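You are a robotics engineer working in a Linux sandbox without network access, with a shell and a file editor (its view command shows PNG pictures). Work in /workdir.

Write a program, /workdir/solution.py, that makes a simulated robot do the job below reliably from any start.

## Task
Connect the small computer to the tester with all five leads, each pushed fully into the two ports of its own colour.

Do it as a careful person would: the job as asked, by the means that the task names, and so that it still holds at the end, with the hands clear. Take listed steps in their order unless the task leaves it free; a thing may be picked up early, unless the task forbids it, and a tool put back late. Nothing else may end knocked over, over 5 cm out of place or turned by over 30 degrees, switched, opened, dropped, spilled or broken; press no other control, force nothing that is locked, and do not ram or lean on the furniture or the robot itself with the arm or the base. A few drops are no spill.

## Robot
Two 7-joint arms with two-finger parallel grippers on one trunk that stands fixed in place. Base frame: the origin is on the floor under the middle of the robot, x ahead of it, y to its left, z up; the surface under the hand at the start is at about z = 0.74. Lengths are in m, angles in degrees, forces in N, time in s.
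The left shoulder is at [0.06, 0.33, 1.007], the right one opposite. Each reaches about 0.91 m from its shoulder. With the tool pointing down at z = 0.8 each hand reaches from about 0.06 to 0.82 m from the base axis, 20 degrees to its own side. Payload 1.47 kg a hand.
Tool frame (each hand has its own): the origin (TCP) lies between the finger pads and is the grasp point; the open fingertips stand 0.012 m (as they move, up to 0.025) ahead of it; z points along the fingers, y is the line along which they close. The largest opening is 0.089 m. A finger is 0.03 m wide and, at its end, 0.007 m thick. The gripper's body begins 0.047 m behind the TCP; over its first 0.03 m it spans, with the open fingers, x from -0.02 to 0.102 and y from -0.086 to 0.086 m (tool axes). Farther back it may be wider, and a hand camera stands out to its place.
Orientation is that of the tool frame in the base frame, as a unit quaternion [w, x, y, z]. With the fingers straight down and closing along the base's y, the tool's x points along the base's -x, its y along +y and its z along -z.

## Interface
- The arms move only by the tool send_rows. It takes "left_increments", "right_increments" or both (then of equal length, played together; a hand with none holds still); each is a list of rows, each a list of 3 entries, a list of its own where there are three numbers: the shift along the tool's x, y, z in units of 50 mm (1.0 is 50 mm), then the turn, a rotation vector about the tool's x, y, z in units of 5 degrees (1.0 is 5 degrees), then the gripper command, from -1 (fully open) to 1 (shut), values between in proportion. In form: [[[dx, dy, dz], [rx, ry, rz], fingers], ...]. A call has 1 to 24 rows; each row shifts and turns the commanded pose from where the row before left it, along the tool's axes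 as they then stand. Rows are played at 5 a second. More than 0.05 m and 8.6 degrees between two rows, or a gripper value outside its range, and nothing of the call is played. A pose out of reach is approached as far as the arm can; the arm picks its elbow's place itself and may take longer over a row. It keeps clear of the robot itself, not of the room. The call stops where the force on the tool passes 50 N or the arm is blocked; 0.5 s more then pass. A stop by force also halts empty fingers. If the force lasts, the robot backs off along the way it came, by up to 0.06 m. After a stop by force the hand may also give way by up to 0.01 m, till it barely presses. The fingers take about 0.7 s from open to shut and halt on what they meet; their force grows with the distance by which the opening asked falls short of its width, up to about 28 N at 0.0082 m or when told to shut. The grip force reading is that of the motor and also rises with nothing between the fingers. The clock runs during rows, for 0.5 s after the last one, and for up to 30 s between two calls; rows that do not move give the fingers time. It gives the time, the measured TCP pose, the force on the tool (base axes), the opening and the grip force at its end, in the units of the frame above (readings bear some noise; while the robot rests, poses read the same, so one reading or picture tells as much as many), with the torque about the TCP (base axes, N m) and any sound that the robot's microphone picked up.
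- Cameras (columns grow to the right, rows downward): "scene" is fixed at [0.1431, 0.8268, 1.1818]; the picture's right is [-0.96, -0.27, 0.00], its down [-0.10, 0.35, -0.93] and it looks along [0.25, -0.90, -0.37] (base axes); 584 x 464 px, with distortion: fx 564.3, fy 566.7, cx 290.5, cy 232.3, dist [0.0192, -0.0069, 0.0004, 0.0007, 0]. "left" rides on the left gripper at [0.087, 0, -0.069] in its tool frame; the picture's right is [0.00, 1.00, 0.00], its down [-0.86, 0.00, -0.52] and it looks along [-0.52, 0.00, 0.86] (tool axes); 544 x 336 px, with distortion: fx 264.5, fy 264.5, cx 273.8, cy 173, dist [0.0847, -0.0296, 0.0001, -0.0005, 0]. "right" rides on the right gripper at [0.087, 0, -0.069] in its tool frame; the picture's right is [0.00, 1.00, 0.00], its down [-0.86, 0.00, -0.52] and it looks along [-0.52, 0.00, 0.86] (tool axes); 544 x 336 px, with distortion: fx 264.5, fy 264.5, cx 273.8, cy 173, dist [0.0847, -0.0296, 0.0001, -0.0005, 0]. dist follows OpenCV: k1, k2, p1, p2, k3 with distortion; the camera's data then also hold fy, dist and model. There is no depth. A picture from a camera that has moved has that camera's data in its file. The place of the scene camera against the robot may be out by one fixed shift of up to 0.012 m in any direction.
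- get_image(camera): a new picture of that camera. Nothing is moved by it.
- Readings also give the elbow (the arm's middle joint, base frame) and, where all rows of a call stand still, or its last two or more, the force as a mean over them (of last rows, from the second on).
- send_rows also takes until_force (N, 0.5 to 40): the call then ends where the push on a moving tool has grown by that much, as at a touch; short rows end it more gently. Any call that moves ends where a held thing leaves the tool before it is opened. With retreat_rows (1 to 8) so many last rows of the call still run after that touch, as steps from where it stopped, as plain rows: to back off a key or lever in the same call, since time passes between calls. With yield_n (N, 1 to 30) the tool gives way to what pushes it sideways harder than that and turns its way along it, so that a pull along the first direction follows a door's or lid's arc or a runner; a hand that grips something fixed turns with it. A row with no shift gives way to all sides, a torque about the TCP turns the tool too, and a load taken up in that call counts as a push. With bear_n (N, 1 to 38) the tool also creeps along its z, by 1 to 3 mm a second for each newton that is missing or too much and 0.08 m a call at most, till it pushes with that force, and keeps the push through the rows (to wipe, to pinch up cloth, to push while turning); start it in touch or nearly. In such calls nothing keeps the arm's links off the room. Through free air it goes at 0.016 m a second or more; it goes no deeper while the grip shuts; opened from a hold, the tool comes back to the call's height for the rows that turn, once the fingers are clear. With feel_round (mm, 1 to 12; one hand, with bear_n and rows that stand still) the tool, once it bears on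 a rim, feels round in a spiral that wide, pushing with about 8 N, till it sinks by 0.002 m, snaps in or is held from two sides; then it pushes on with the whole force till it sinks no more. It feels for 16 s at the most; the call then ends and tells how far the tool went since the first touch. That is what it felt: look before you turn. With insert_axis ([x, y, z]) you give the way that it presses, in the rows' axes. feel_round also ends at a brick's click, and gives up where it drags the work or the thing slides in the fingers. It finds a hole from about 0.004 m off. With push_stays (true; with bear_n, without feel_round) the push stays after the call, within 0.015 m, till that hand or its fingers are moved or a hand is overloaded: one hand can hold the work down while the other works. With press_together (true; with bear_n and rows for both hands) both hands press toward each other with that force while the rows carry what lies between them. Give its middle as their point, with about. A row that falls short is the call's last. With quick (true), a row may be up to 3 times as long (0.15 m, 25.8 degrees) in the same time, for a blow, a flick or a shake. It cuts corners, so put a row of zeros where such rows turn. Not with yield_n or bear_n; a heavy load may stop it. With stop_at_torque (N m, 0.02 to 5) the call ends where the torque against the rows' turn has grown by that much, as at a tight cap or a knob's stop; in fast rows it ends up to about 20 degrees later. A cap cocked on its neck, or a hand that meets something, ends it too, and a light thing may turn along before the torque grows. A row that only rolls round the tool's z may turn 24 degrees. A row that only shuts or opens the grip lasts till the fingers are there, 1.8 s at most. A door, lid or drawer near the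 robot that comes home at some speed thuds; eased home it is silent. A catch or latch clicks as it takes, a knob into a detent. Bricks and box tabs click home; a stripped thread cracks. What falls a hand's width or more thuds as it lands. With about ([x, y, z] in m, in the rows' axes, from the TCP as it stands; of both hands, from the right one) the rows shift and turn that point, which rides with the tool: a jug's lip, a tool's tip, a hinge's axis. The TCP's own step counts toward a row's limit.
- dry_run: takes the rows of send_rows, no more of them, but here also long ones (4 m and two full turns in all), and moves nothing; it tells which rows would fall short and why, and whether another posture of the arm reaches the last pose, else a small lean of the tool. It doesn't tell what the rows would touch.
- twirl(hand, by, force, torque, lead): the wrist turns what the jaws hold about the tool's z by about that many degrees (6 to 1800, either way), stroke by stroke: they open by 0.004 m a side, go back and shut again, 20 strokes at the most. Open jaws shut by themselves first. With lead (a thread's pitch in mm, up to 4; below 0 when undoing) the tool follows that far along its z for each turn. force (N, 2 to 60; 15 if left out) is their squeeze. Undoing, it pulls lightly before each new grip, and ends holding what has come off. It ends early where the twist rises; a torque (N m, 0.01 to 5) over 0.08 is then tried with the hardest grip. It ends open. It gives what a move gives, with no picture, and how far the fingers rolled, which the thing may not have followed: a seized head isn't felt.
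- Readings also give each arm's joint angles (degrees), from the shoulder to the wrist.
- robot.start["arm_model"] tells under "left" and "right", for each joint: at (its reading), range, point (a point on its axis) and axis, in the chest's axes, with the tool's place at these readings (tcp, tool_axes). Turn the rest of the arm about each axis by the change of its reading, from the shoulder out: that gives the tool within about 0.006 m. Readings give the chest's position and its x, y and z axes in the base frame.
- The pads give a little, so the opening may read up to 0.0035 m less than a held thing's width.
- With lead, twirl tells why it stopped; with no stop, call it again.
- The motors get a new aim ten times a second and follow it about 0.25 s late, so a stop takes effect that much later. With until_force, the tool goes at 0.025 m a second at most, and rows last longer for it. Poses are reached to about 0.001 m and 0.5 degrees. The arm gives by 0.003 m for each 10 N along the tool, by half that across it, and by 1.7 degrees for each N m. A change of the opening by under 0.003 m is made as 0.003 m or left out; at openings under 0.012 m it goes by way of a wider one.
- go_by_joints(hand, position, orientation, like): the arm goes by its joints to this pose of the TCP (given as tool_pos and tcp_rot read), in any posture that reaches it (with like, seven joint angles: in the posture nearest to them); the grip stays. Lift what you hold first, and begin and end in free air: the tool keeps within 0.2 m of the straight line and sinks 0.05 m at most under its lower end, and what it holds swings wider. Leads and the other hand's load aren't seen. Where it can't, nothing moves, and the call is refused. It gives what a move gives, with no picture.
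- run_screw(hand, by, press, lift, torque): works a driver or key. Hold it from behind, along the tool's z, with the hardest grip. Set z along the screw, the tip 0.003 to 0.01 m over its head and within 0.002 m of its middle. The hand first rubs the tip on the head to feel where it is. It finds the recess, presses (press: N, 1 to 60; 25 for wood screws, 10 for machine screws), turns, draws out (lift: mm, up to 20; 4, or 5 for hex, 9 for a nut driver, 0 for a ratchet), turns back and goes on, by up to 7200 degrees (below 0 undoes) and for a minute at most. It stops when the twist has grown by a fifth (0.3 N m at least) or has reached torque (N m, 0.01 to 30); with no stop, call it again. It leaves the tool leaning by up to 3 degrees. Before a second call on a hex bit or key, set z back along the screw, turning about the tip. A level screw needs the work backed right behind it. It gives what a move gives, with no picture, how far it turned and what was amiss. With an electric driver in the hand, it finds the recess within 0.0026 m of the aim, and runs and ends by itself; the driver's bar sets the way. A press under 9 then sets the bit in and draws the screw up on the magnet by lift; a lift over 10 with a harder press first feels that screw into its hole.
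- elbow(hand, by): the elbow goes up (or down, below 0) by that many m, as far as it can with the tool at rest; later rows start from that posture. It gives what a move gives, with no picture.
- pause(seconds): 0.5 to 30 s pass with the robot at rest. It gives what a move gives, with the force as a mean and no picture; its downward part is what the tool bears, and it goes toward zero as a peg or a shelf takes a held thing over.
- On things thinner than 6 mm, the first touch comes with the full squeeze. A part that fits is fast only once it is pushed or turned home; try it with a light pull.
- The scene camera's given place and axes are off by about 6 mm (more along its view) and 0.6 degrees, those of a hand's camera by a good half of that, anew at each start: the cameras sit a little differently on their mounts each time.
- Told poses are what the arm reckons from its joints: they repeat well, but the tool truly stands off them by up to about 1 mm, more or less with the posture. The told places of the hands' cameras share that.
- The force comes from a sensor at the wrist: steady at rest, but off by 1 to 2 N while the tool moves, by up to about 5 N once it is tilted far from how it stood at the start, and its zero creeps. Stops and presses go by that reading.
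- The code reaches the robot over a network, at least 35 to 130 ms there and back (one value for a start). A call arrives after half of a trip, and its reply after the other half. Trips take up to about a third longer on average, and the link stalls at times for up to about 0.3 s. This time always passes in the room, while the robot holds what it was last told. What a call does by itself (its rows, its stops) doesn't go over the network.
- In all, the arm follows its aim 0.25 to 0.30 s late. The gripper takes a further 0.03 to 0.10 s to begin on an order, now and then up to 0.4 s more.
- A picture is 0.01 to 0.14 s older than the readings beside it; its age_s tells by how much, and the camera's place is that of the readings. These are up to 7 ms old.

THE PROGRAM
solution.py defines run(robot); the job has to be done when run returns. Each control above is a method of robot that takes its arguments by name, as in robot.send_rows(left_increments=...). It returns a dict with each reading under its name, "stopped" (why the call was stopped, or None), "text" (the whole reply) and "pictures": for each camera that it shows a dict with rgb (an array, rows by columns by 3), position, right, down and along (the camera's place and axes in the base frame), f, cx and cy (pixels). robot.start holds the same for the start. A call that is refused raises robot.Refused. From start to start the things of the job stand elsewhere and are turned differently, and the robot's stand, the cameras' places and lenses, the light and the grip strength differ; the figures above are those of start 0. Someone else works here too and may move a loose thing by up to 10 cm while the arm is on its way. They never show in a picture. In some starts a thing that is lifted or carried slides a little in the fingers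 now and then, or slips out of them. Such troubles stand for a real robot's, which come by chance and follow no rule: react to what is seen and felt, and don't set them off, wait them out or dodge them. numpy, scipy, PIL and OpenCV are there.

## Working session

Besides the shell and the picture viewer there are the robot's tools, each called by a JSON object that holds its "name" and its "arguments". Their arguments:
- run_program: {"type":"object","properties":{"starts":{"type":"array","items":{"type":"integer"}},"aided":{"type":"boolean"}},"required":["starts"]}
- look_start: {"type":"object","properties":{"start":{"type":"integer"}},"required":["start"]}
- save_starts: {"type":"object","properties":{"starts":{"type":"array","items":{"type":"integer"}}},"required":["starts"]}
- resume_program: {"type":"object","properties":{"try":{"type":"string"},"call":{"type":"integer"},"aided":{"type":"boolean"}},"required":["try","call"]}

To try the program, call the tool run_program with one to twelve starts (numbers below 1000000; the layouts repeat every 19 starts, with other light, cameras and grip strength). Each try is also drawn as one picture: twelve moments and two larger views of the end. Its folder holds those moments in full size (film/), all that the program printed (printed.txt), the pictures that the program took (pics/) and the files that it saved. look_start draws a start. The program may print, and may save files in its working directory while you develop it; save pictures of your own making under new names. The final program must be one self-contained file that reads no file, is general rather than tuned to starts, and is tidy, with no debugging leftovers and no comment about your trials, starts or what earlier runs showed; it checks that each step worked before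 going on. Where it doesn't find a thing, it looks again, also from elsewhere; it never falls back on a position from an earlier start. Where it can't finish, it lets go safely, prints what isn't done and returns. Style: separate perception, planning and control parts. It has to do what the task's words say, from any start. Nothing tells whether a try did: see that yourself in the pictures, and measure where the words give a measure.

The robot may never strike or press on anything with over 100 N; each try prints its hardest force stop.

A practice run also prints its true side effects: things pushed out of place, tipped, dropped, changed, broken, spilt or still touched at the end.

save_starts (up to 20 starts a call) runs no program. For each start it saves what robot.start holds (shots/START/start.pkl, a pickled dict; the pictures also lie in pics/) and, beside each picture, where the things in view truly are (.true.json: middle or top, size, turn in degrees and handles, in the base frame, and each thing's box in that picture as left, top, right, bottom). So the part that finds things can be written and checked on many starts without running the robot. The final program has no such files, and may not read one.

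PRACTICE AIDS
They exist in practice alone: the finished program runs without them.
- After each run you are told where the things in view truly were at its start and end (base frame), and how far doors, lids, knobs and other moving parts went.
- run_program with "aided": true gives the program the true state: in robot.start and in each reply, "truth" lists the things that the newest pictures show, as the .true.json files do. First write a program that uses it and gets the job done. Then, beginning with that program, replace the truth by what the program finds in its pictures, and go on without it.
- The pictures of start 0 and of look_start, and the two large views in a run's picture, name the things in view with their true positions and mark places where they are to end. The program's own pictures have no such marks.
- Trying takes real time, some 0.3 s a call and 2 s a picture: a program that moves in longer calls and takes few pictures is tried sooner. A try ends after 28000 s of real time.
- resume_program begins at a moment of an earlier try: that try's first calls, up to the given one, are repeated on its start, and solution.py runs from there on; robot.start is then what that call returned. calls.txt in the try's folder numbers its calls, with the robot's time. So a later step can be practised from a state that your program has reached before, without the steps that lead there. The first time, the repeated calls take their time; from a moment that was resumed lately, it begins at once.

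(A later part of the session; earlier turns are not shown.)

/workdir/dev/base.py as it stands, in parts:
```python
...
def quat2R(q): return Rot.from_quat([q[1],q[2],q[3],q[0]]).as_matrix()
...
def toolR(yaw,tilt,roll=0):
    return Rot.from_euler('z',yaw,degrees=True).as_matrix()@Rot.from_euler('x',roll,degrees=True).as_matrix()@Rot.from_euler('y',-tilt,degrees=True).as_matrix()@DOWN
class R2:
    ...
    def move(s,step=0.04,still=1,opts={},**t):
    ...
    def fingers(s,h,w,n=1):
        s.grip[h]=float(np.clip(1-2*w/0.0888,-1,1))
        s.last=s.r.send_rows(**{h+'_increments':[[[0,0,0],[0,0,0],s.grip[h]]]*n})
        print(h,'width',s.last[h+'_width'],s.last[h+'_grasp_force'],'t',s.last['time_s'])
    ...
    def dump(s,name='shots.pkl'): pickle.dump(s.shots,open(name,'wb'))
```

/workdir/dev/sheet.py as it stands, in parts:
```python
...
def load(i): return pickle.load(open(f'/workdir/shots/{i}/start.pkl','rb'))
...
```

View /workdir/runs/002_start11/film.png

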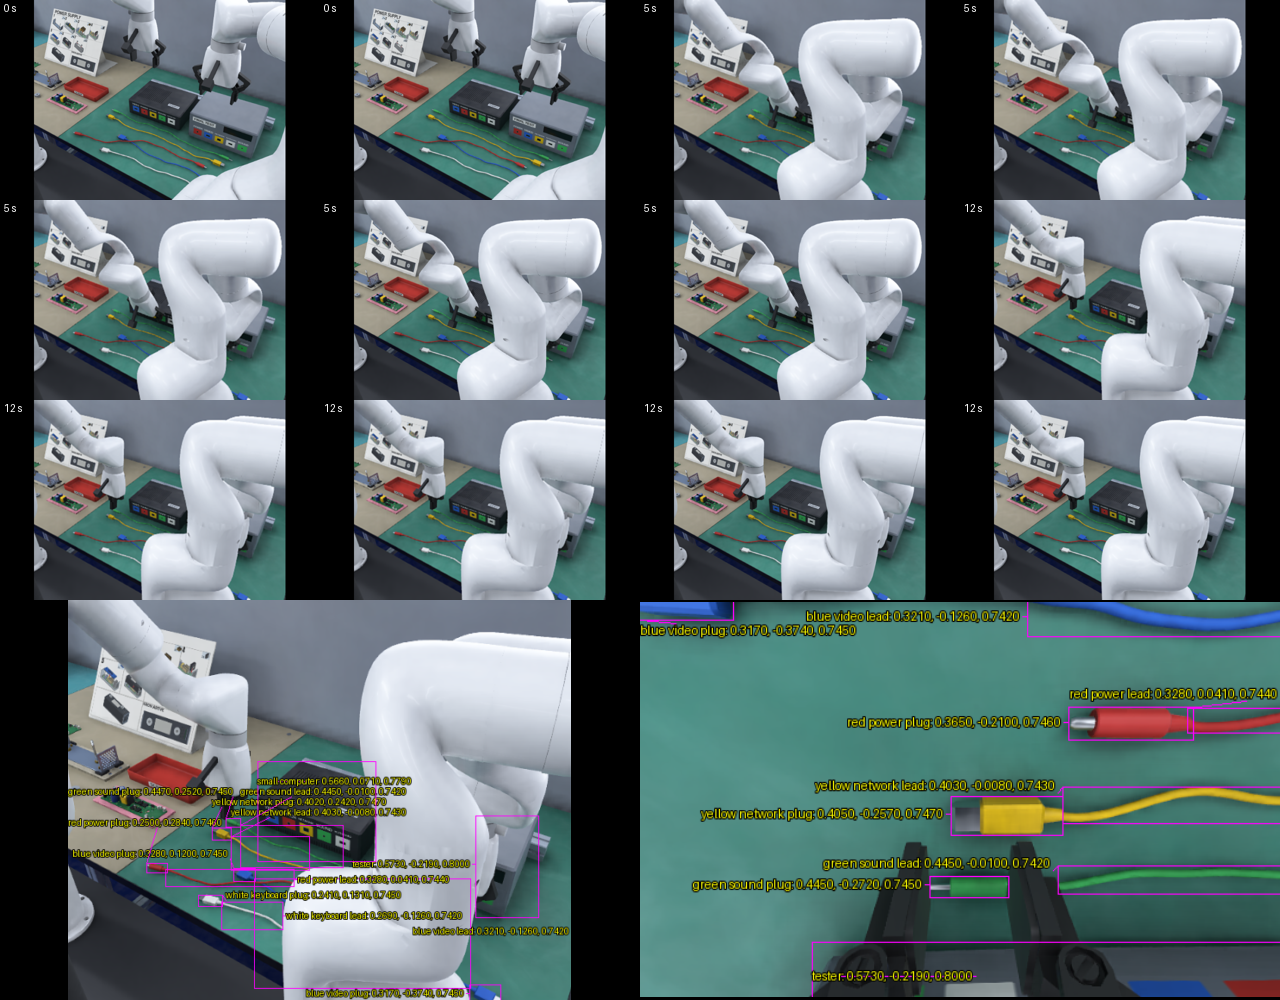

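```bash
cd /workdir; cat > dev/mont.py <<'E'
import sys, cv2, numpy as np
# usage: mont.py out cols scale files...
out,cols,sc=sys.argv[1],int(sys.argv[2]),float(sys.argv[3])
ims=[]
for f in sys.argv[4:]:
    crop=None
    if '@' in f: f,c=f.split('@'); crop=list(map(int,c.split(',')))
    im=cv2.imread(f)
    if crop: im=im[crop[1]:crop[3],crop[0]:crop[2]]
    im=cv2.resize(im,None,fx=sc,fy=sc,interpolation=cv2.INTER_CUBIC if sc>1 else cv2.INTER_AREA)
    cv2.putText(im,f.split('/')[-1][:-4],(3,14),0,0.5,(0,255,255),1); ims.append(im)
h=max(i.shape[0] for i in ims); w=max(i.shape[1] for i in ims)
rows=(len(ims)+cols-1)//cols
M=np.zeros((rows*h,cols*w,3),np.uint8)
for k,i in enumerate(ims): M[k//cols*h:k//cols*h+i.shape[0],k%cols*w:k%cols*w+i.shape[1]]=i
cv2.imwrite(out,M)
E
P=runs/002_start11/pics; python3 dev/mont.py dev/out/m.png 2 1.4 $P/005_left.png $P/006_right.png $P/014_left.png $P/015_right.png $P/019_left.png $P/020_right.png
```

```text
(no output)
```

View /workdir/dev/out/m.png

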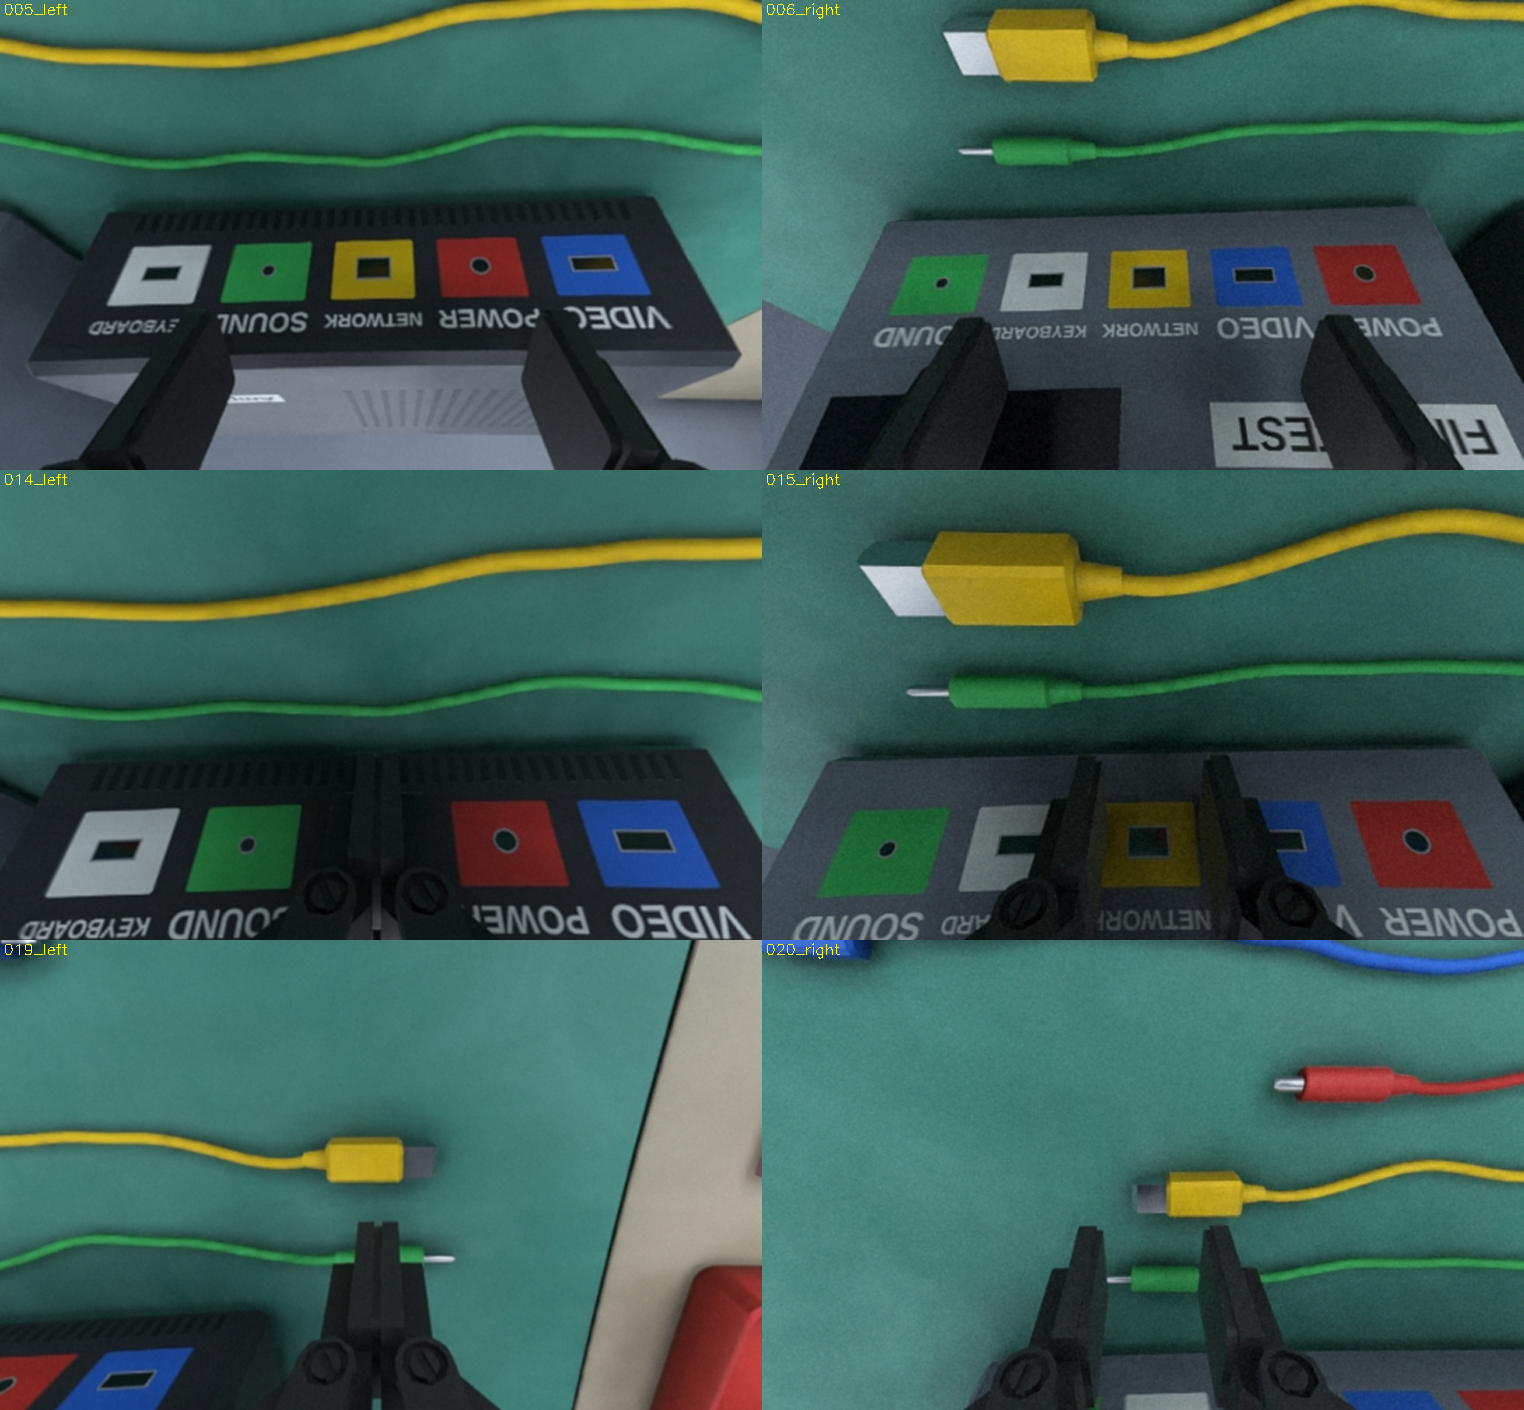

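```bash
cd /workdir; cat > dev/g1.py <<'E'
import pickle, json, glob, numpy as np, cv2
from base import *
np.set_printoptions(precision=4,suppress=True,linewidth=160)
for i in range(0,19,2):
    s=pickle.load(open(f'../shots/{i}/start.pkl','rb'))
    out=[]
    for h in ('left','right'):
        p=s['pictures'][h]; R=quat2R(s[h+'_tcp_rot'])
        out.append((R.T@(p['position']-s[h+'_tool_pos']),R.T@p['along'],p['cx'],p['cy'],p['dist'][0]))
    th=[t for f in glob.glob(f'../shots/{i}/pics/*.true.json') for t in json.load(open(f))['things'] if 'foot_top_z' in t]
    print(i,*out[0],*out[1],set(t['foot_top_z'][0] for t in th), set((t['name'][:5],tuple(t['size'])) for t in th if 'plug' not in t['name']))
print(set((t['name'],tuple(t['size'])) for f in glob.glob(f'../shots/*/pics/*.true.json') for t in json.load(open(f))['things'] if 'size' in t))
print([(f[9:11],t['name'],t['tilt'],t['foot_top_z']) for f in glob.glob(f'../shots/*/pics/*.true.json') for t in json.load(open(f))['things'] if 'plug' in t['name'] and (t['tilt']!=90 or t['foot_top_z'][0]!=0.74)])
sh=pickle.load(open('../runs/002_start11/shots.pkl','rb'))
print(sh[0]['taken'], sh[0]['pictures'].keys())
E
cd dev; python3 g1.py
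```

```text
0 [ 0.0864 -0.0002 -0.0686] [-0.517  -0.0026  0.856 ] 273.8 173.0 0.0847 [ 0.0867  0.0011 -0.069 ] [-0.5175 -0.0011  0.8557] 273.8 173.0 0.0847 {0.74} {('teste', (0.25, 0.18, 0.12))}
2 [ 0.0867  0.0005 -0.0691] [-0.5156 -0.0009  0.8569] 273.8 173.0 0.0847 [ 0.0872 -0.0006 -0.069 ] [-0.5147 -0.001   0.8574] 273.8 173.0 0.0847 {0.74} {('teste', (0.25, 0.18, 0.12))}
4 [ 0.0865  0.0001 -0.068 ] [-0.5173 -0.001   0.8558] 273.8 173.0 0.0847 [ 0.0867 -0.0005 -0.0691] [-0.5175 -0.0022  0.8557] 273.8 173.0 0.0847 {0.74, 0.739} {('teste', (0.25, 0.18, 0.12))}
6 [ 0.087  -0.     -0.0692] [-0.5172 -0.0002  0.8559] 273.8 173.0 0.0847 [ 0.0859 -0.0003 -0.0693] [-0.5186  0.0008  0.855 ] 273.8 173.0 0.0847 {0.74} {('teste', (0.25, 0.18, 0.12))}
8 [ 0.0862  0.0003 -0.069 ] [-0.5183 -0.0007  0.8552] 273.8 173.0 0.0847 [ 0.0875 -0.0002 -0.0687] [-0.5185  0.0001  0.8551] 273.8 173.0 0.0847 {0.74} {('small', (0.25, 0.18, 0.078))}
10 [ 0.0864 -0.0003 -0.0673] [-0.5172 -0.0003  0.8558] 273.8 173.0 0.0847 [ 0.0857 -0.0003 -0.0688] [-0.5172 -0.0003  0.8559] 273.8 173.0 0.0847 {0.74, 0.743, 0.739} {('small', (0.25, 0.18, 0.078))}
12 [ 0.0865 -0.0004 -0.0687] [-0.5178  0.0007  0.8555] 273.8 173.0 0.0847 [ 0.0867  0.0007 -0.0689] [-0.5174  0.      0.8558] 273.8 173.0 0.0847 {0.74} {('teste', (0.25, 0.18, 0.12))}
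14 [ 0.0866  0.0002 -0.0687] [-0.5175  0.0012  0.8557] 273.8 173.0 0.0847 [ 0.0875 -0.0004 -0.0689] [-0.5169  0.0003  0.856 ] 273.8 173.0 0.0847 {0.74, 0.739} {('teste', (0.25, 0.18, 0.12))}
16 [ 0.0868  0.0001 -0.0689] [-0.5169 -0.0002  0.8561] 273.8 173.0 0.0847 [ 0.0863 -0.0008 -0.069 ] [-0.5177 -0.0008  0.8556] 273.8 173.0 0.0847 {0.74, 0.743} {('teste', (0.25, 0.18, 0.12))}
18 [ 0.0866  0.0003 -0.0685] [-0.5181 -0.0009  0.8553] 273.8 173.0 0.0847 [ 0.0875 -0.0001 -0.0689] [-0.5182 -0.0014  0.8552] 273.8 173.0 0.0847 {0.74} {('teste', (0.25, 0.18, 0.12))}
{('green sound plug', (0.01, 0.01, 0.042)), ('yellow network plug', (0.014, 0.013, 0.041)), ('red power plug', (0.012, 0.012, 0.038)), ('blue video plug', (0.02, 0.01, 0.037)), ('white keyboard plug', (0.016, 0.009, 0.037)), ('tester', (0.25, 0.18, 0.12)), ('small computer', (0.25, 0.18, 0.078))}
[('3/', 'red power plug', 87, [0.739, 0.753]), ('3/', 'red power plug', 87, [0.739, 0.753]), ('3/', 'red power plug', 87, [0.739, 0.753]), ('17', 'blue video plug', 88, [0.74, 0.751]), ('17', 'blue video plug', 88, [0.74, 0.751]), ('17', 'blue video plug', 88, [0.74, 0.751]), ('2/', 'red power plug', 89, [0.74, 0.752]), ('2/', 'yellow network plug', 89, [0.74, 0.757]), ('2/', 'red power plug', 89, [0.74, 0.752]), ('2/', 'yellow network plug', 89, [0.74, 0.757]), ('2/', 'red power plug', 89, [0.74, 0.752]), ('2/', 'yellow network plug', 89, [0.74, 0.757]), ('13', 'blue video plug', 89, [0.74, 0.754]), ('13', 'blue video plug', 89, [0.74, 0.754]), ('13', 'blue video plug', 89, [0.74, 0.754]), ('14', 'blue video plug', 87, [0.739, 0.752]), ('14', 'blue video plug', 87, [0.739, 0.752]), ('14', 'blue video plug', 87, [0.739, 0.752]), ('7/', 'blue video plug', 89, [0.74, 0.751]), ('7/', 'red power plug', 89, [0.74, 0.752]), ('7/',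 'green sound plug', 88, [0.74, 0.752]), ('7/', 'blue video plug', 89, [0.74, 0.751]), ('7/', 'red power plug', 89, [0.74, 0.752]), ('7/', 'green sound plug', 88, [0.74, 0.752]), ('7/', 'blue video plug', 89, [0.74, 0.751]), ('7/', 'red power plug', 89, [0.74, 0.752]), ('7/', 'green sound plug', 88, [0.74, 0.752]), ('10', 'red power plug', 89, [0.743, 0.756]), ('10', 'green sound plug', 88, [0.739, 0.752]), ('10', 'red power plug', 89, [0.743, 0.756]), ('10', 'green sound plug', 88, [0.739, 0.752]), ('10', 'red power plug', 89, [0.743, 0.756]), ('10', 'green sound plug', 88, [0.739, 0.752]), ('15', 'white keyboard plug', 87, [0.74, 0.751]), ('15', 'white keyboard plug', 87, [0.74, 0.751]), ('15', 'white keyboard plug', 87, [0.74, 0.751]), ('16', 'yellow network plug', 88, [0.74, 0.754]), ('16', 'green sound plug', 93, [0.743, 0.757]), ('16', 'yellow network plug', 88, [0.74, 0.754]), ('16', 'green sound plug', 93, [0.743, 0.757]), ('16', 'yellow network plug', 88, [0.74, 0.754]), ('16', 'green sound plug', 93, [0.743, 0.757]), ('4/', 'red power plug', 88, [0.74, 0.753]), ('4/', 'green sound plug', 89, [0.739, 0.753]), ('4/', 'red power plug', 88, [0.74, 0.753]), ('4/', 'green sound plug', 89, [0.739, 0.753]), ('4/', 'red power plug', 88, [0.74, 0.753]), ('4/', 'green sound plug', 89, [0.739, 0.753]), ('1/', 'blue video plug', 88, [0.741, 0.753]), ('1/', 'green sound plug', 95, [0.739, 0.755]), ('1/', 'blue video plug', 88, [0.741, 0.753]), ('1/', 'green sound plug', 95, [0.739, 0.755]), ('1/', 'blue video plug', 88, [0.741, 0.753]), ('1/', 'green sound plug', 95, [0.739, 0.755])]
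 dict_keys(['left'])
```

```bash
cd /workdir; P=runs/002_start11/pics; python3 dev/mont.py dev/out/m.png 2 5 $P/005_left.png@190,150,340,230 $P/005_left.png@330,150,480,230 $P/015_right.png@60,30,210,120 $P/015_right.png@90,130,240,190 $P/020_right.png@250,140,400,220 $P/020_right.png@350,70,500,130
```

```text
(no output)
```

View /workdir/dev/out/m.png

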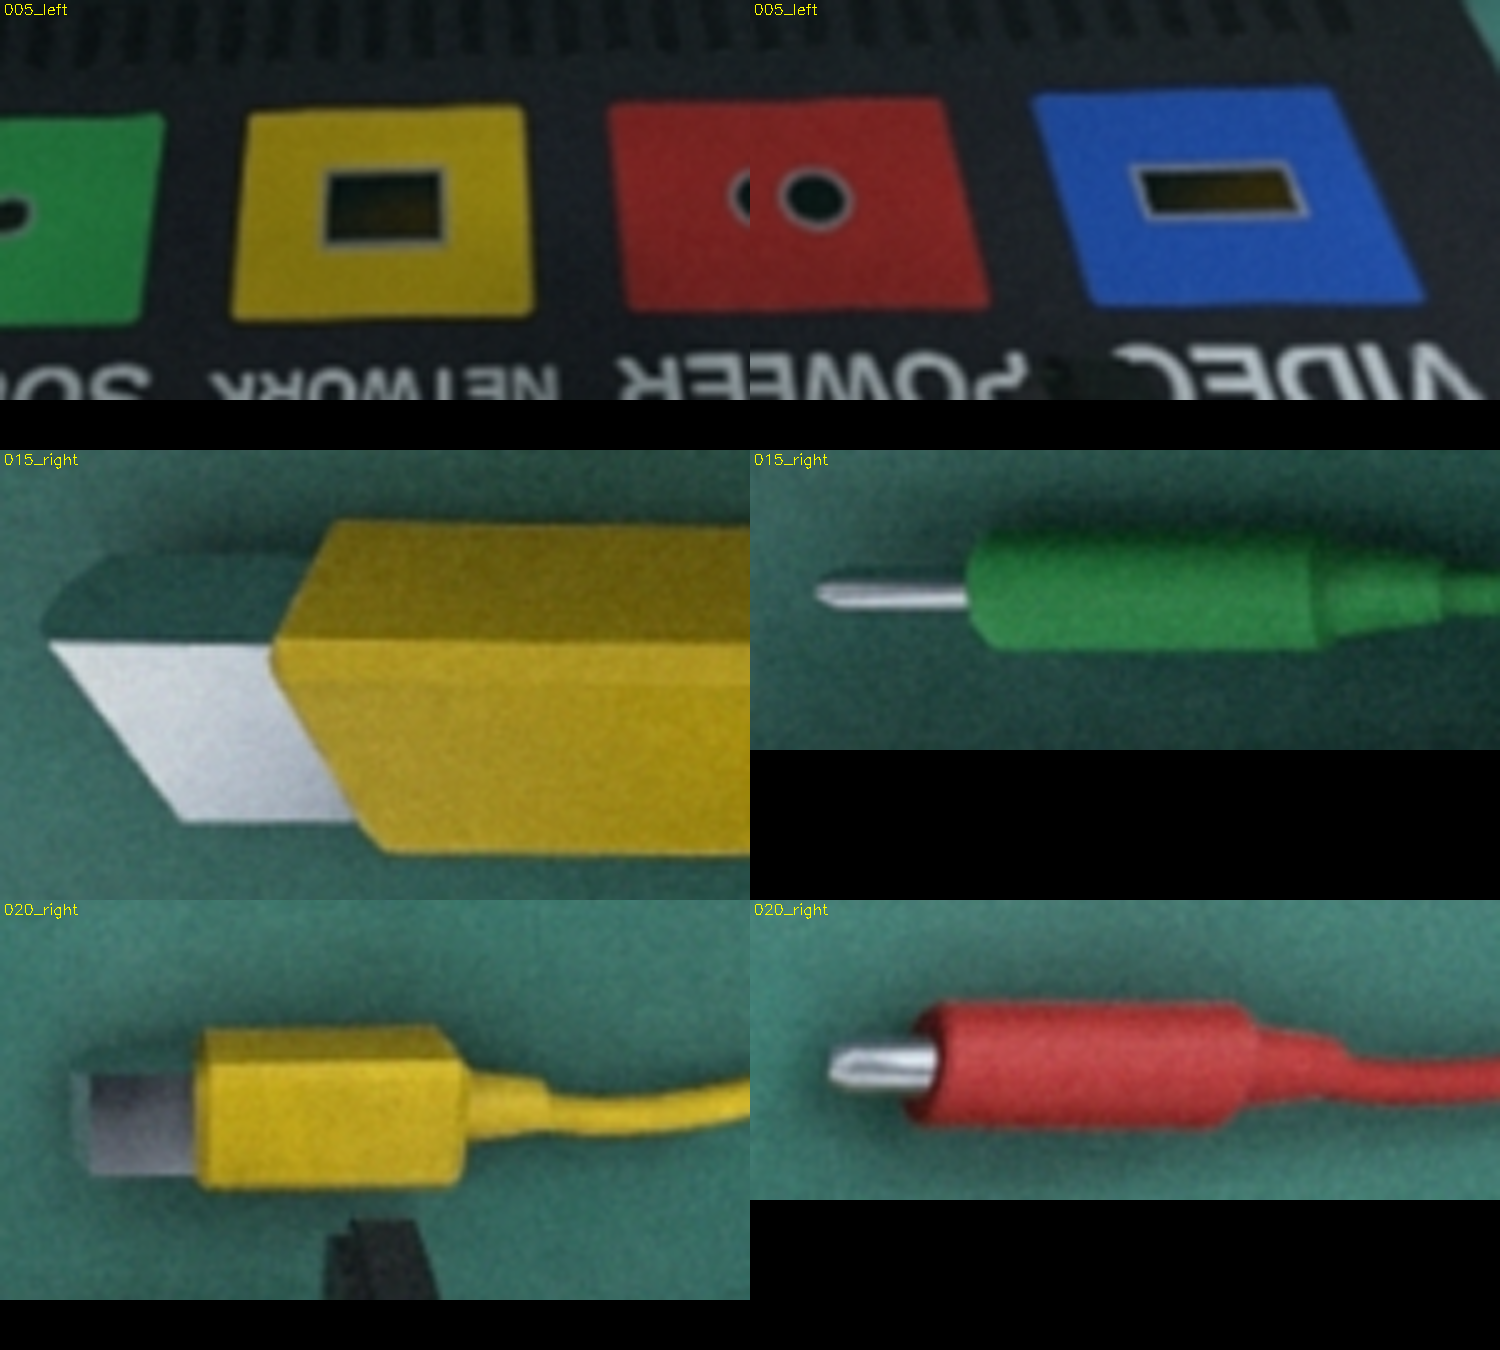

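```bash
cd /workdir; cat > dev/e2.py <<'E'
def run(robot):
    b=R2(robot)
    def snap(h):
        r=b.snap(h); r['before']=b.last
        r['after']=b.last=robot.pause(seconds=0.5)
    def both(l,r):
        b.move(left=l,right=r,still=2)
        snap('left'); snap('right')
    both(([0.42,0.07,0.92],toolR(0,10)),([0.42,-0.22,0.95],toolR(0,10)))
    both(([0.42,0.07,0.82],toolR(0,10)),([0.42,-0.22,0.82],toolR(0,10)))
    both(([0.42,0.12,0.82],toolR(-30,10)),([0.42,-0.27,0.82],toolR(30,10)))
    both(([0.40,0.09,0.81],toolR(20,20)),([0.40,-0.24,0.81],toolR(-20,20)))
    both(([0.36,0.07,0.80],toolR(0,10,15)),([0.36,-0.22,0.80],toolR(0,10,-15)))
    b.fingers('left',0.0); b.fingers('right',0.0)
    both(([0.40,0.07,0.86],toolR(0,-10)),([0.40,-0.22,0.86],toolR(0,-10)))
    # fingertip reach at several openings
    b.move(left=([0.30,0.20,0.82],toolR(0,0)),right=([0.28,-0.22,0.82],toolR(0,0)))
    for w in (0.0,0.015,0.03):
      for tilt in (0,10):
        b.fingers('left',w)
        b.move(left=([0.30,0.20,0.775],toolR(0,tilt)),still=2)
        r=b.move(left=([0.30,0.20,0.745],toolR(0,tilt)),step=0.002,still=0,opts=dict(until_force=4))
        b.last=robot.pause(seconds=0.5); print('TOUCH',w,tilt,b.last['left_tool_pos'],b.last['left_force'],b.last['left_torque'])
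        b.move(left=([0.30,0.20,0.78],toolR(0,tilt)))
    b.dump()
E
cat dev/base.py dev/e2.py > solution.py
```

```text
(no output)
```

{"name": "run_program", "arguments": {"starts": [11]}}

```text
start 11: the program ran to its end; ended at 68 s after 63 calls; force stops 2, the hardest at 50 N; side effects: none; picture: runs/003_start11/film.png
truly, at the start (base frame, m): white keyboard lead middle [0.269, -0.126, 0.742]; white keyboard plug middle [0.241, 0.131, 0.745], turned 14.0 degrees; blue video lead middle [0.321, -0.126, 0.742]; blue video plug middle [0.328, 0.12, 0.745], turned 1.0 degrees; blue video plug middle [0.317, -0.374, 0.745], turned 178.0 degrees; red power lead middle [0.328, 0.041, 0.744]; red power plug middle [0.25, 0.284, 0.746], turned 13.0 degrees; red power plug middle [0.365, -0.21, 0.746], turned 178.0 degrees; yellow network lead middle [0.403, -0.008, 0.743]; yellow network plug middle [0.402, 0.242, 0.747], turned 0.0 degrees; yellow network plug middle [0.405, -0.257, 0.747], turned -180.0 degrees; green sound lead middle [0.445, -0.01, 0.742]; green sound plug middle [0.447, 0.252, 0.745], turned 0.0 degrees; green sound plug middle [0.445, -0.272, 0.745], turned 180.0 degrees; tester middle [0.573, -0.219, 0.8], turned -88.0 degrees; small computer middle [0.566, 0.07, 0.779], turned -88.0 degrees
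truly, at the end (base frame, m): white keyboard lead middle [0.269, -0.126, 0.742]; white keyboard plug middle [0.241, 0.131, 0.745], turned 14.0 degrees; white keyboard plug middle [0.274, -0.386, 0.745], turned -180.0 degrees; blue video lead middle [0.321, -0.126, 0.742]; blue video plug middle [0.328, 0.12, 0.745], turned 1.0 degrees; blue video plug middle [0.317, -0.374, 0.745], turned 178.0 degrees; red power lead middle [0.328, 0.041, 0.744]; red power plug middle [0.25, 0.284, 0.746], turned 13.0 degrees; red power plug middle [0.365, -0.21, 0.746], turned 178.0 degrees; yellow network lead middle [0.403, -0.008, 0.743]; yellow network plug middle [0.402, 0.242, 0.747], turned 0.0 degrees; yellow network plug middle [0.405, -0.257, 0.747], turned -180.0 degrees; green sound lead middle [0.445, -0.01, 0.742]; green sound plug middle [0.447, 0.252, 0.745], turned 0.0 degrees; green sound plug middle [0.445, -0.272, 0.745], turned 180.0 degrees; tester middle [0.573, -0.219, 0.8], turned -88.0 degrees
.5, 29.5, -125.2]
stopped stopped in row 6 (left hand): the force on the tool changed by as much as was asked; the commanded pose now lies on the row's line, as far along as the tool got
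left t 47.9 err mm [ 0.1 -0.6 20.7] deg [-0.23  0.23 -0.11] F [-0.1, 0.0, 0.2] [-97.0, 17.5, 115.5, 166.7, -37.4, 26.1, -126.0]
TOUCH 0.015 0 [0.3001, 0.1994, 0.7657] [-0.3, -0.1, 0.0] [0.04, -0.06, 0.01]
left t 49.9 err mm [ 0.8  0.2 -0.6] deg [ 0.11 -0.23 -0.11] F [-0.1, -0.1, -0.2] [-100.7, 22.5, 119.4, 166.4, -40.1, 31.4, -123.7]
left width 0.0149 0.0 t 50.7
left t 52.1 err mm [-0.8 -0.4  0.4] deg [0.09 0.24 0.24] F [-0.2, -0.4, 0.0] [-111.3, 20.4, 128.5, 171.2, -58.6, 22.2, -107.1]
stopped stopped in row 6 (left hand): the force on the tool changed by as much as was asked; the commanded pose now lies on the row's line, as far along as the tool got
left t 53.9 err mm [-0.2 -0.3 22.7] deg [-0.02  0.24  0.23] F [-0.1, -0.3, 1.1] [-110.4, 16.7, 127.3, 170.9, -59.7, 18.7, -105.9]
TOUCH 0.015 10 [0.2998, 0.1997, 0.7678] [0.0, -0.4, 0.2] [0.03, -0.01, 0.01]
left t 56.0 err mm [-0.5  0.5 -0.3] deg [-0.12 -0.44  0.1 ] F [-0.3, 0.0, -0.1] [-113.3, 22.1, 130.4, 171.7, -59.0, 23.2, -107.1]
left width 0.03 0.0 t 57.0
left t 58.4 err mm [-0.1  0.  -0.6] deg [ 0.34  0.11 -0.34] F [-0.3, -0.1, -0.3] [-99.6, 20.7, 118.4, 166.4, -39.2, 29.8, -124.5]
stopped stopped in row 7 (left hand): the force on the tool changed by as much as was asked; the commanded pose now lies on the row's line, as far along as the tool got
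left t 60.3 err mm [ 0.  -0.6 20.2] deg [ 0.23  0.11 -0.34] F [-0.5, 0.5, 0.8] [-96.7, 17.3, 115.5, 166.6, -38.1, 26.2, -125.3]
TOUCH 0.03 0 [0.3, 0.1994, 0.7652] [-0.4, 0.1, 0.0] [0.02, -0.02, 0.0]
left t 62.3 err mm [ 0.   0.7 -0.3] deg [-0.23 -0.23  0.23] F [-0.3, 0.1, -0.5] [-100.9, 23.0, 119.0, 166.6, -40.9, 31.4, -123.3]
left width 0.03 0.1 t 63.1
left t 64.5 err mm [-0.3  0.4  0. ] deg [-0.24  0.02  0.09] F [-0.4, -0.1, -0.4] [-111.4, 20.3, 128.0, 171.3, -59.6, 21.8, -106.7]
stopped stopped in row 6 (left hand): the force on the tool changed by as much as was asked; the commanded pose now lies on the row's line, as far along as the tool got
left t 66.3 err mm [-0.5  0.  22.6] deg [-0.12  0.02  0.1 ] F [-0.1, -0.1, -0.2] [-110.5, 16.8, 126.9, 171.0, -60.7, 18.5, -105.4]
TOUCH 0.03 10 [0.2995, 0.1999, 0.7677] [-0.2, 0.0, -0.4] [0.0, -0.05, 0.0]
left t 68.4 err mm [ 0.6  0.3 -0.8] deg [0.33 0.24 0.14] F [-0.1, 0.1, -0.3] [-110.5, 22.4, 127.7, 171.0, -58.5, 24.6, -107.6]
```

```bash
cd /workdir; head -40 runs/003_start11/printed.txt | cut -c1-220; P=runs/003_start11/pics; python3 dev/mont.py dev/out/m.png 3 0.9 $(ls $P/*.png | grep -v 000_)
cat > dev/g2.py <<'E'
import pickle, numpy as np
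from base import *
np.set_printoptions(precision=4,suppress=True,linewidth=160)
sh=pickle.load(open('../runs/003_start11/shots.pkl','rb'))
for r in sh:
    h=r['cam']; p=r['pictures'][h]
    o=[]
    for k in ('before','after'):
        s=r[k]; R=quat2R(s[h+'_tcp_rot']); o+=[R.T@(p['position']-s[h+'_tool_pos'])*1000,R.T@p['along']]
    print(h,*o,p['age_s'])
E
cd dev; python3 g2.py
```

```text
left t 1.8 err mm [-0.7  0.2 -0.1] deg [ 0.13 -0.1  -0.22] F [-0.2, 0.0, -0.1] [30.1, -6.9, 8.0, 135.0, -7.5, 44.2, -137.1]
right t 1.8 err mm [-0.9 -0.5  0. ] deg [0.34 0.24 0.03] F [0.1, 0.1, 0.0] [72.5, -37.1, -48.4, 143.7, -37.3, 58.9, -133.0]
left t 5.8 err mm [ 0.1 -0.6  0.3] deg [-0.03  0.13  0.34] F [0.0, -0.1, -0.1] [29.2, 5.4, 7.9, 140.2, -14.7, 27.4, -130.0]
right t 5.8 err mm [ 0.8 -0.5 -0.1] deg [-0.12 -0.21  0.1 ] F [0.0, 0.1, 0.0] [83.2, -16.1, -69.9, 153.3, -39.9, 27.8, -132.4]
left t 11.2 err mm [0.  0.3 0.6] deg [-0.24  0.08 -0.27] F [-0.1, 0.1, -0.3] [-60.7, 27.6, 87.1, 144.4, -51.3, 34.2, -143.3]
right t 11.2 err mm [ 0.  -0.2  0.2] deg [-0.14 -0.14 -0.1 ] F [-0.1, 0.3, 0.1] [78.9, -29.7, -78.1, 154.3, -49.5, 32.7, -167.1]
left t 16.0 err mm [ 0.4  0.  -0.6] deg [0.07 0.13 0.02] F [-0.1, 0.1, -0.1] [-30.0, 9.4, 69.0, 144.4, -53.1, 32.7, -76.4]
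right t 16.0 err mm [-0.1 -0.5 -0.1] deg [ 0.15 -0.02 -0.08] F [0.0, 0.2, 0.2] [60.5, -13.6, -48.4, 160.3, -62.8, 22.9, -90.9]
left t 20.0 err mm [-0.3  0.4 -0.5] deg [ 0.09 -0.13  0.38] F [0.1, -0.1, 0.0] [-20.4, 21.0, 69.4, 137.1, -49.4, 52.6, -95.6]
right t 20.0 err mm [-0.8  0.6 -0.4] deg [-0.25 -0.05  0.17] F [-0.2, 0.1, 0.0] [71.4, -11.7, -45.3, 158.2, -47.0, 37.3, -115.1]
left width 0.0 22.1 t 23.6
right width 0.0 21.9 t 25.0
left t 26.8 err mm [-0.1 -1.3  0.4] deg [-0.14 -0.02 -0.33] F [0.3, 0.0, -0.3] [-40.5, 32.3, 81.2, 125.2, -29.1, 61.2, -122.1]
right t 26.8 err mm [0.7 0.4 0. ] deg [ 0.   -0.13  0.  ] F [-0.1, 0.0, -0.1] [85.2, -13.2, -67.9, 139.8, -11.0, 55.3, -154.1]
left t 30.9 err mm [ 0.  -0.3  0. ] deg [ 0.23 -0.34  0.  ] F [-0.1, -0.1, -0.1] [-96.5, 42.8, 117.4, 163.6, -50.4, 52.0, -114.8]
right t 30.9 err mm [-0.6 -0.8  0.8] deg [ 0.23  0.23 -0.11] F [0.1, 0.0, 0.0] [60.9, -38.4, -42.9, 170.2, -35.6, 45.9, -128.5]
left width 0.0 22.4 t 31.7
left t 33.1 err mm [0.  0.4 0.2] deg [-0.11  0.23  0.11] F [0.0, -0.1, 0.0] [-88.8, 31.4, 104.6, 164.5, -54.4, 38.2, -113.9]
stopped stopped in row 8 (left hand): the force on the tool passed its limit at 50 N (the readings are from after the stop); the commanded pose is now the measured one
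left t 35.2 err mm [ 0.3 -0.1 19.6] deg [0.   0.23 0.  ] F [-0.5, 0.0, 1.9] [-85.3, 28.4, 100.4, 164.5, -55.4, 34.5, -113.3]
TOUCH 0.0 0 [0.3003, 0.1999, 0.7646] [-0.4, 0.5, 1.6] [0.0, -0.01, 0.01]
left t 37.2 err mm [ 0.3 -0.1  0. ] deg [0.   0.   0.11] F [0.6, 0.2, 0.2] [-90.1, 33.0, 106.5, 164.5, -54.5, 39.9, -113.6]
left width 0.0 22.9 t 38.0
left t 39.9 err mm [-0.2  0.7  0. ] deg [-0.01  0.36  0.11] F [0.1, 0.0, -0.1] [-113.2, 19.6, 130.4, 171.4, -57.0, 21.3, -108.7]
stopped stopped in row 6 (left hand): the force on the tool passed its limit at 50 N (the readings are from after the stop); the commanded pose is now the measured one
left t 41.6 err mm [-0.2  0.2 21.7] deg [-0.01  0.48  0.11] F [-0.1, 0.1, -0.4] [-112.5, 15.8, 129.4, 171.1, -58.0, 17.7, -107.4]
TOUCH 0.0 10 [0.2999, 0.2002, 0.767] [-0.2, 0.0, -0.2] [-0.02, -0.03, 0.0]
left t 43.6 err mm [-0.3  0.4 -0.1] deg [ 0.23 -0.21  0.02] F [-0.2, -0.1, -0.5] [-113.2, 21.7, 130.8, 171.5, -57.7, 23.4, -108.0]
left width 0.0149 0.0 t 44.6
left t 46.0 err mm [-0.1 -0.2 -0.4] deg [-0.23  0.23  0.  ] F [0.1, -0.1, -0.2] [-99.8, 20.7, 118.2, 166.5, -38.5, 29.5, -125.2]
stopped stopped in row 6 (left hand): the force on the tool changed by as much as was asked; the commanded pose now lies on the row's line, as far along as the tool got
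left t 47.9 err mm [ 0.1 -0.6 20.7] deg [-0.23  0.23 -0.11] F [-0.1, 0.0, 0.2] [-97.0, 17.5, 115.5, 166.7, -37.4, 26.1, -126.0]
TOUCH 0.015 0 [0.3001, 0.1994, 0.7657] [-0.3, -0.1, 0.0] [0.04, -0.06, 0.01]
left t 49.9 err mm [ 0.8  0.2 -0.6] deg [ 0.11 -0.23 -0.11] F [-0.1, -0.1, -0.2] [-100.7, 22.5, 119.4, 166.4, -40.1, 31.4, -123.7]
left width 0.0149 0.0 t 50.7
left t 52.1 err mm [-0.8 -0.4  0.4] deg [0.09 0.24 0.24] F [-0.2, -0.4, 0.0] [-111.3, 20.4, 128.5, 171.2, -58.6, 22.2, -107.1]
stopped stopped in row 6 (left hand): the force on the tool changed by as much as was asked; the commanded pose now lies on the row's line, as far along as the tool got
left t 53.9 err mm [-0.2 -0.3 22.7] deg [-0.02  0.24  0.23] F [-0.1, -0.3, 1.1] [-110.4, 16.7, 127.3, 170.9, -59.7, 18.7, -105.9]
TOUCH 0.015 10 [0.2998, 0.1997, 0.7678] [0.0, -0.4, 0.2] [0.03, -0.01, 0.01]
left t 56.0 err mm [-0.5  0.5 -0.3] deg [-0.12 -0.44  0.1 ] F [-0.3, 0.0, -0.1] [-113.3, 22.1, 130.4, 171.7, -59.0, 23.2, -107.1]
left [ 86.2569  -0.1459 -68.8914] [-0.5168 -0.0014  0.8561] [ 86.3729  -0.1465 -68.8105] [-0.5168 -0.0014  0.8561] 0.024
right [ 87.0419   0.9691 -69.1443] [-0.5185 -0.0008  0.8551] [ 87.0419   0.9691 -69.1443] [-0.5185 -0.0008  0.8551] 0.047
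left [ 86.3829  -0.0479 -68.8256] [-0.5171 -0.0002  0.8559] [ 86.4166   0.0522 -68.6285] [-0.5171 -0.0002  0.8559] 0.029
right [ 86.7083   0.8627 -69.171 ] [-0.5171 -0.0004  0.8559] [ 86.6905   0.8625 -69.2694] [-0.5171 -0.0004  0.8559] 0.029
left [ 86.3889  -0.0178 -68.6274] [-0.5168 -0.0006  0.8561] [ 86.4705   0.1097 -68.6465] [-0.5167 -0.0017  0.8561] 0.048
right [ 86.7489   0.8646 -68.8916] [-0.5178 -0.0009  0.8554] [ 86.7489   0.8646 -68.8916] [-0.5178 -0.0009  0.8554] 0.024
left [ 86.9907  -0.126  -68.8222] [-0.5182 -0.0016  0.8553] [ 86.8954  -0.446  -68.9014] [-0.5182 -0.0003  0.8553] 0.046
right [ 87.2334   0.8933 -69.0367] [-0.5186  0.0002  0.8551] [ 87.2334   0.8933 -69.0367] [-0.5186  0.0002  0.8551] 0.055
left [ 86.5486  -0.0271 -68.8115] [-0.5176 -0.002   0.8556] [ 86.6711  -0.2863 -68.7455] [-0.5177 -0.0002  0.8556] 0.037
right [ 86.9089   0.8658 -69.2275] [-0.5168 -0.0004  0.8562] [ 86.9089   0.8658 -69.2275] [-0.5168 -0.0004  0.8562] 0.036
left [ 86.0183  -0.3303 -68.7273] [-0.5165  0.0004  0.8563] [ 86.0176  -0.4303 -68.7271] [-0.5165  0.0004  0.8563] 0.049
right [ 86.935    0.7    -69.1213] [-0.5166 -0.0006  0.8562] [ 86.935    0.7    -69.1213] [-0.5166 -0.0006  0.8562] 0.045
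```

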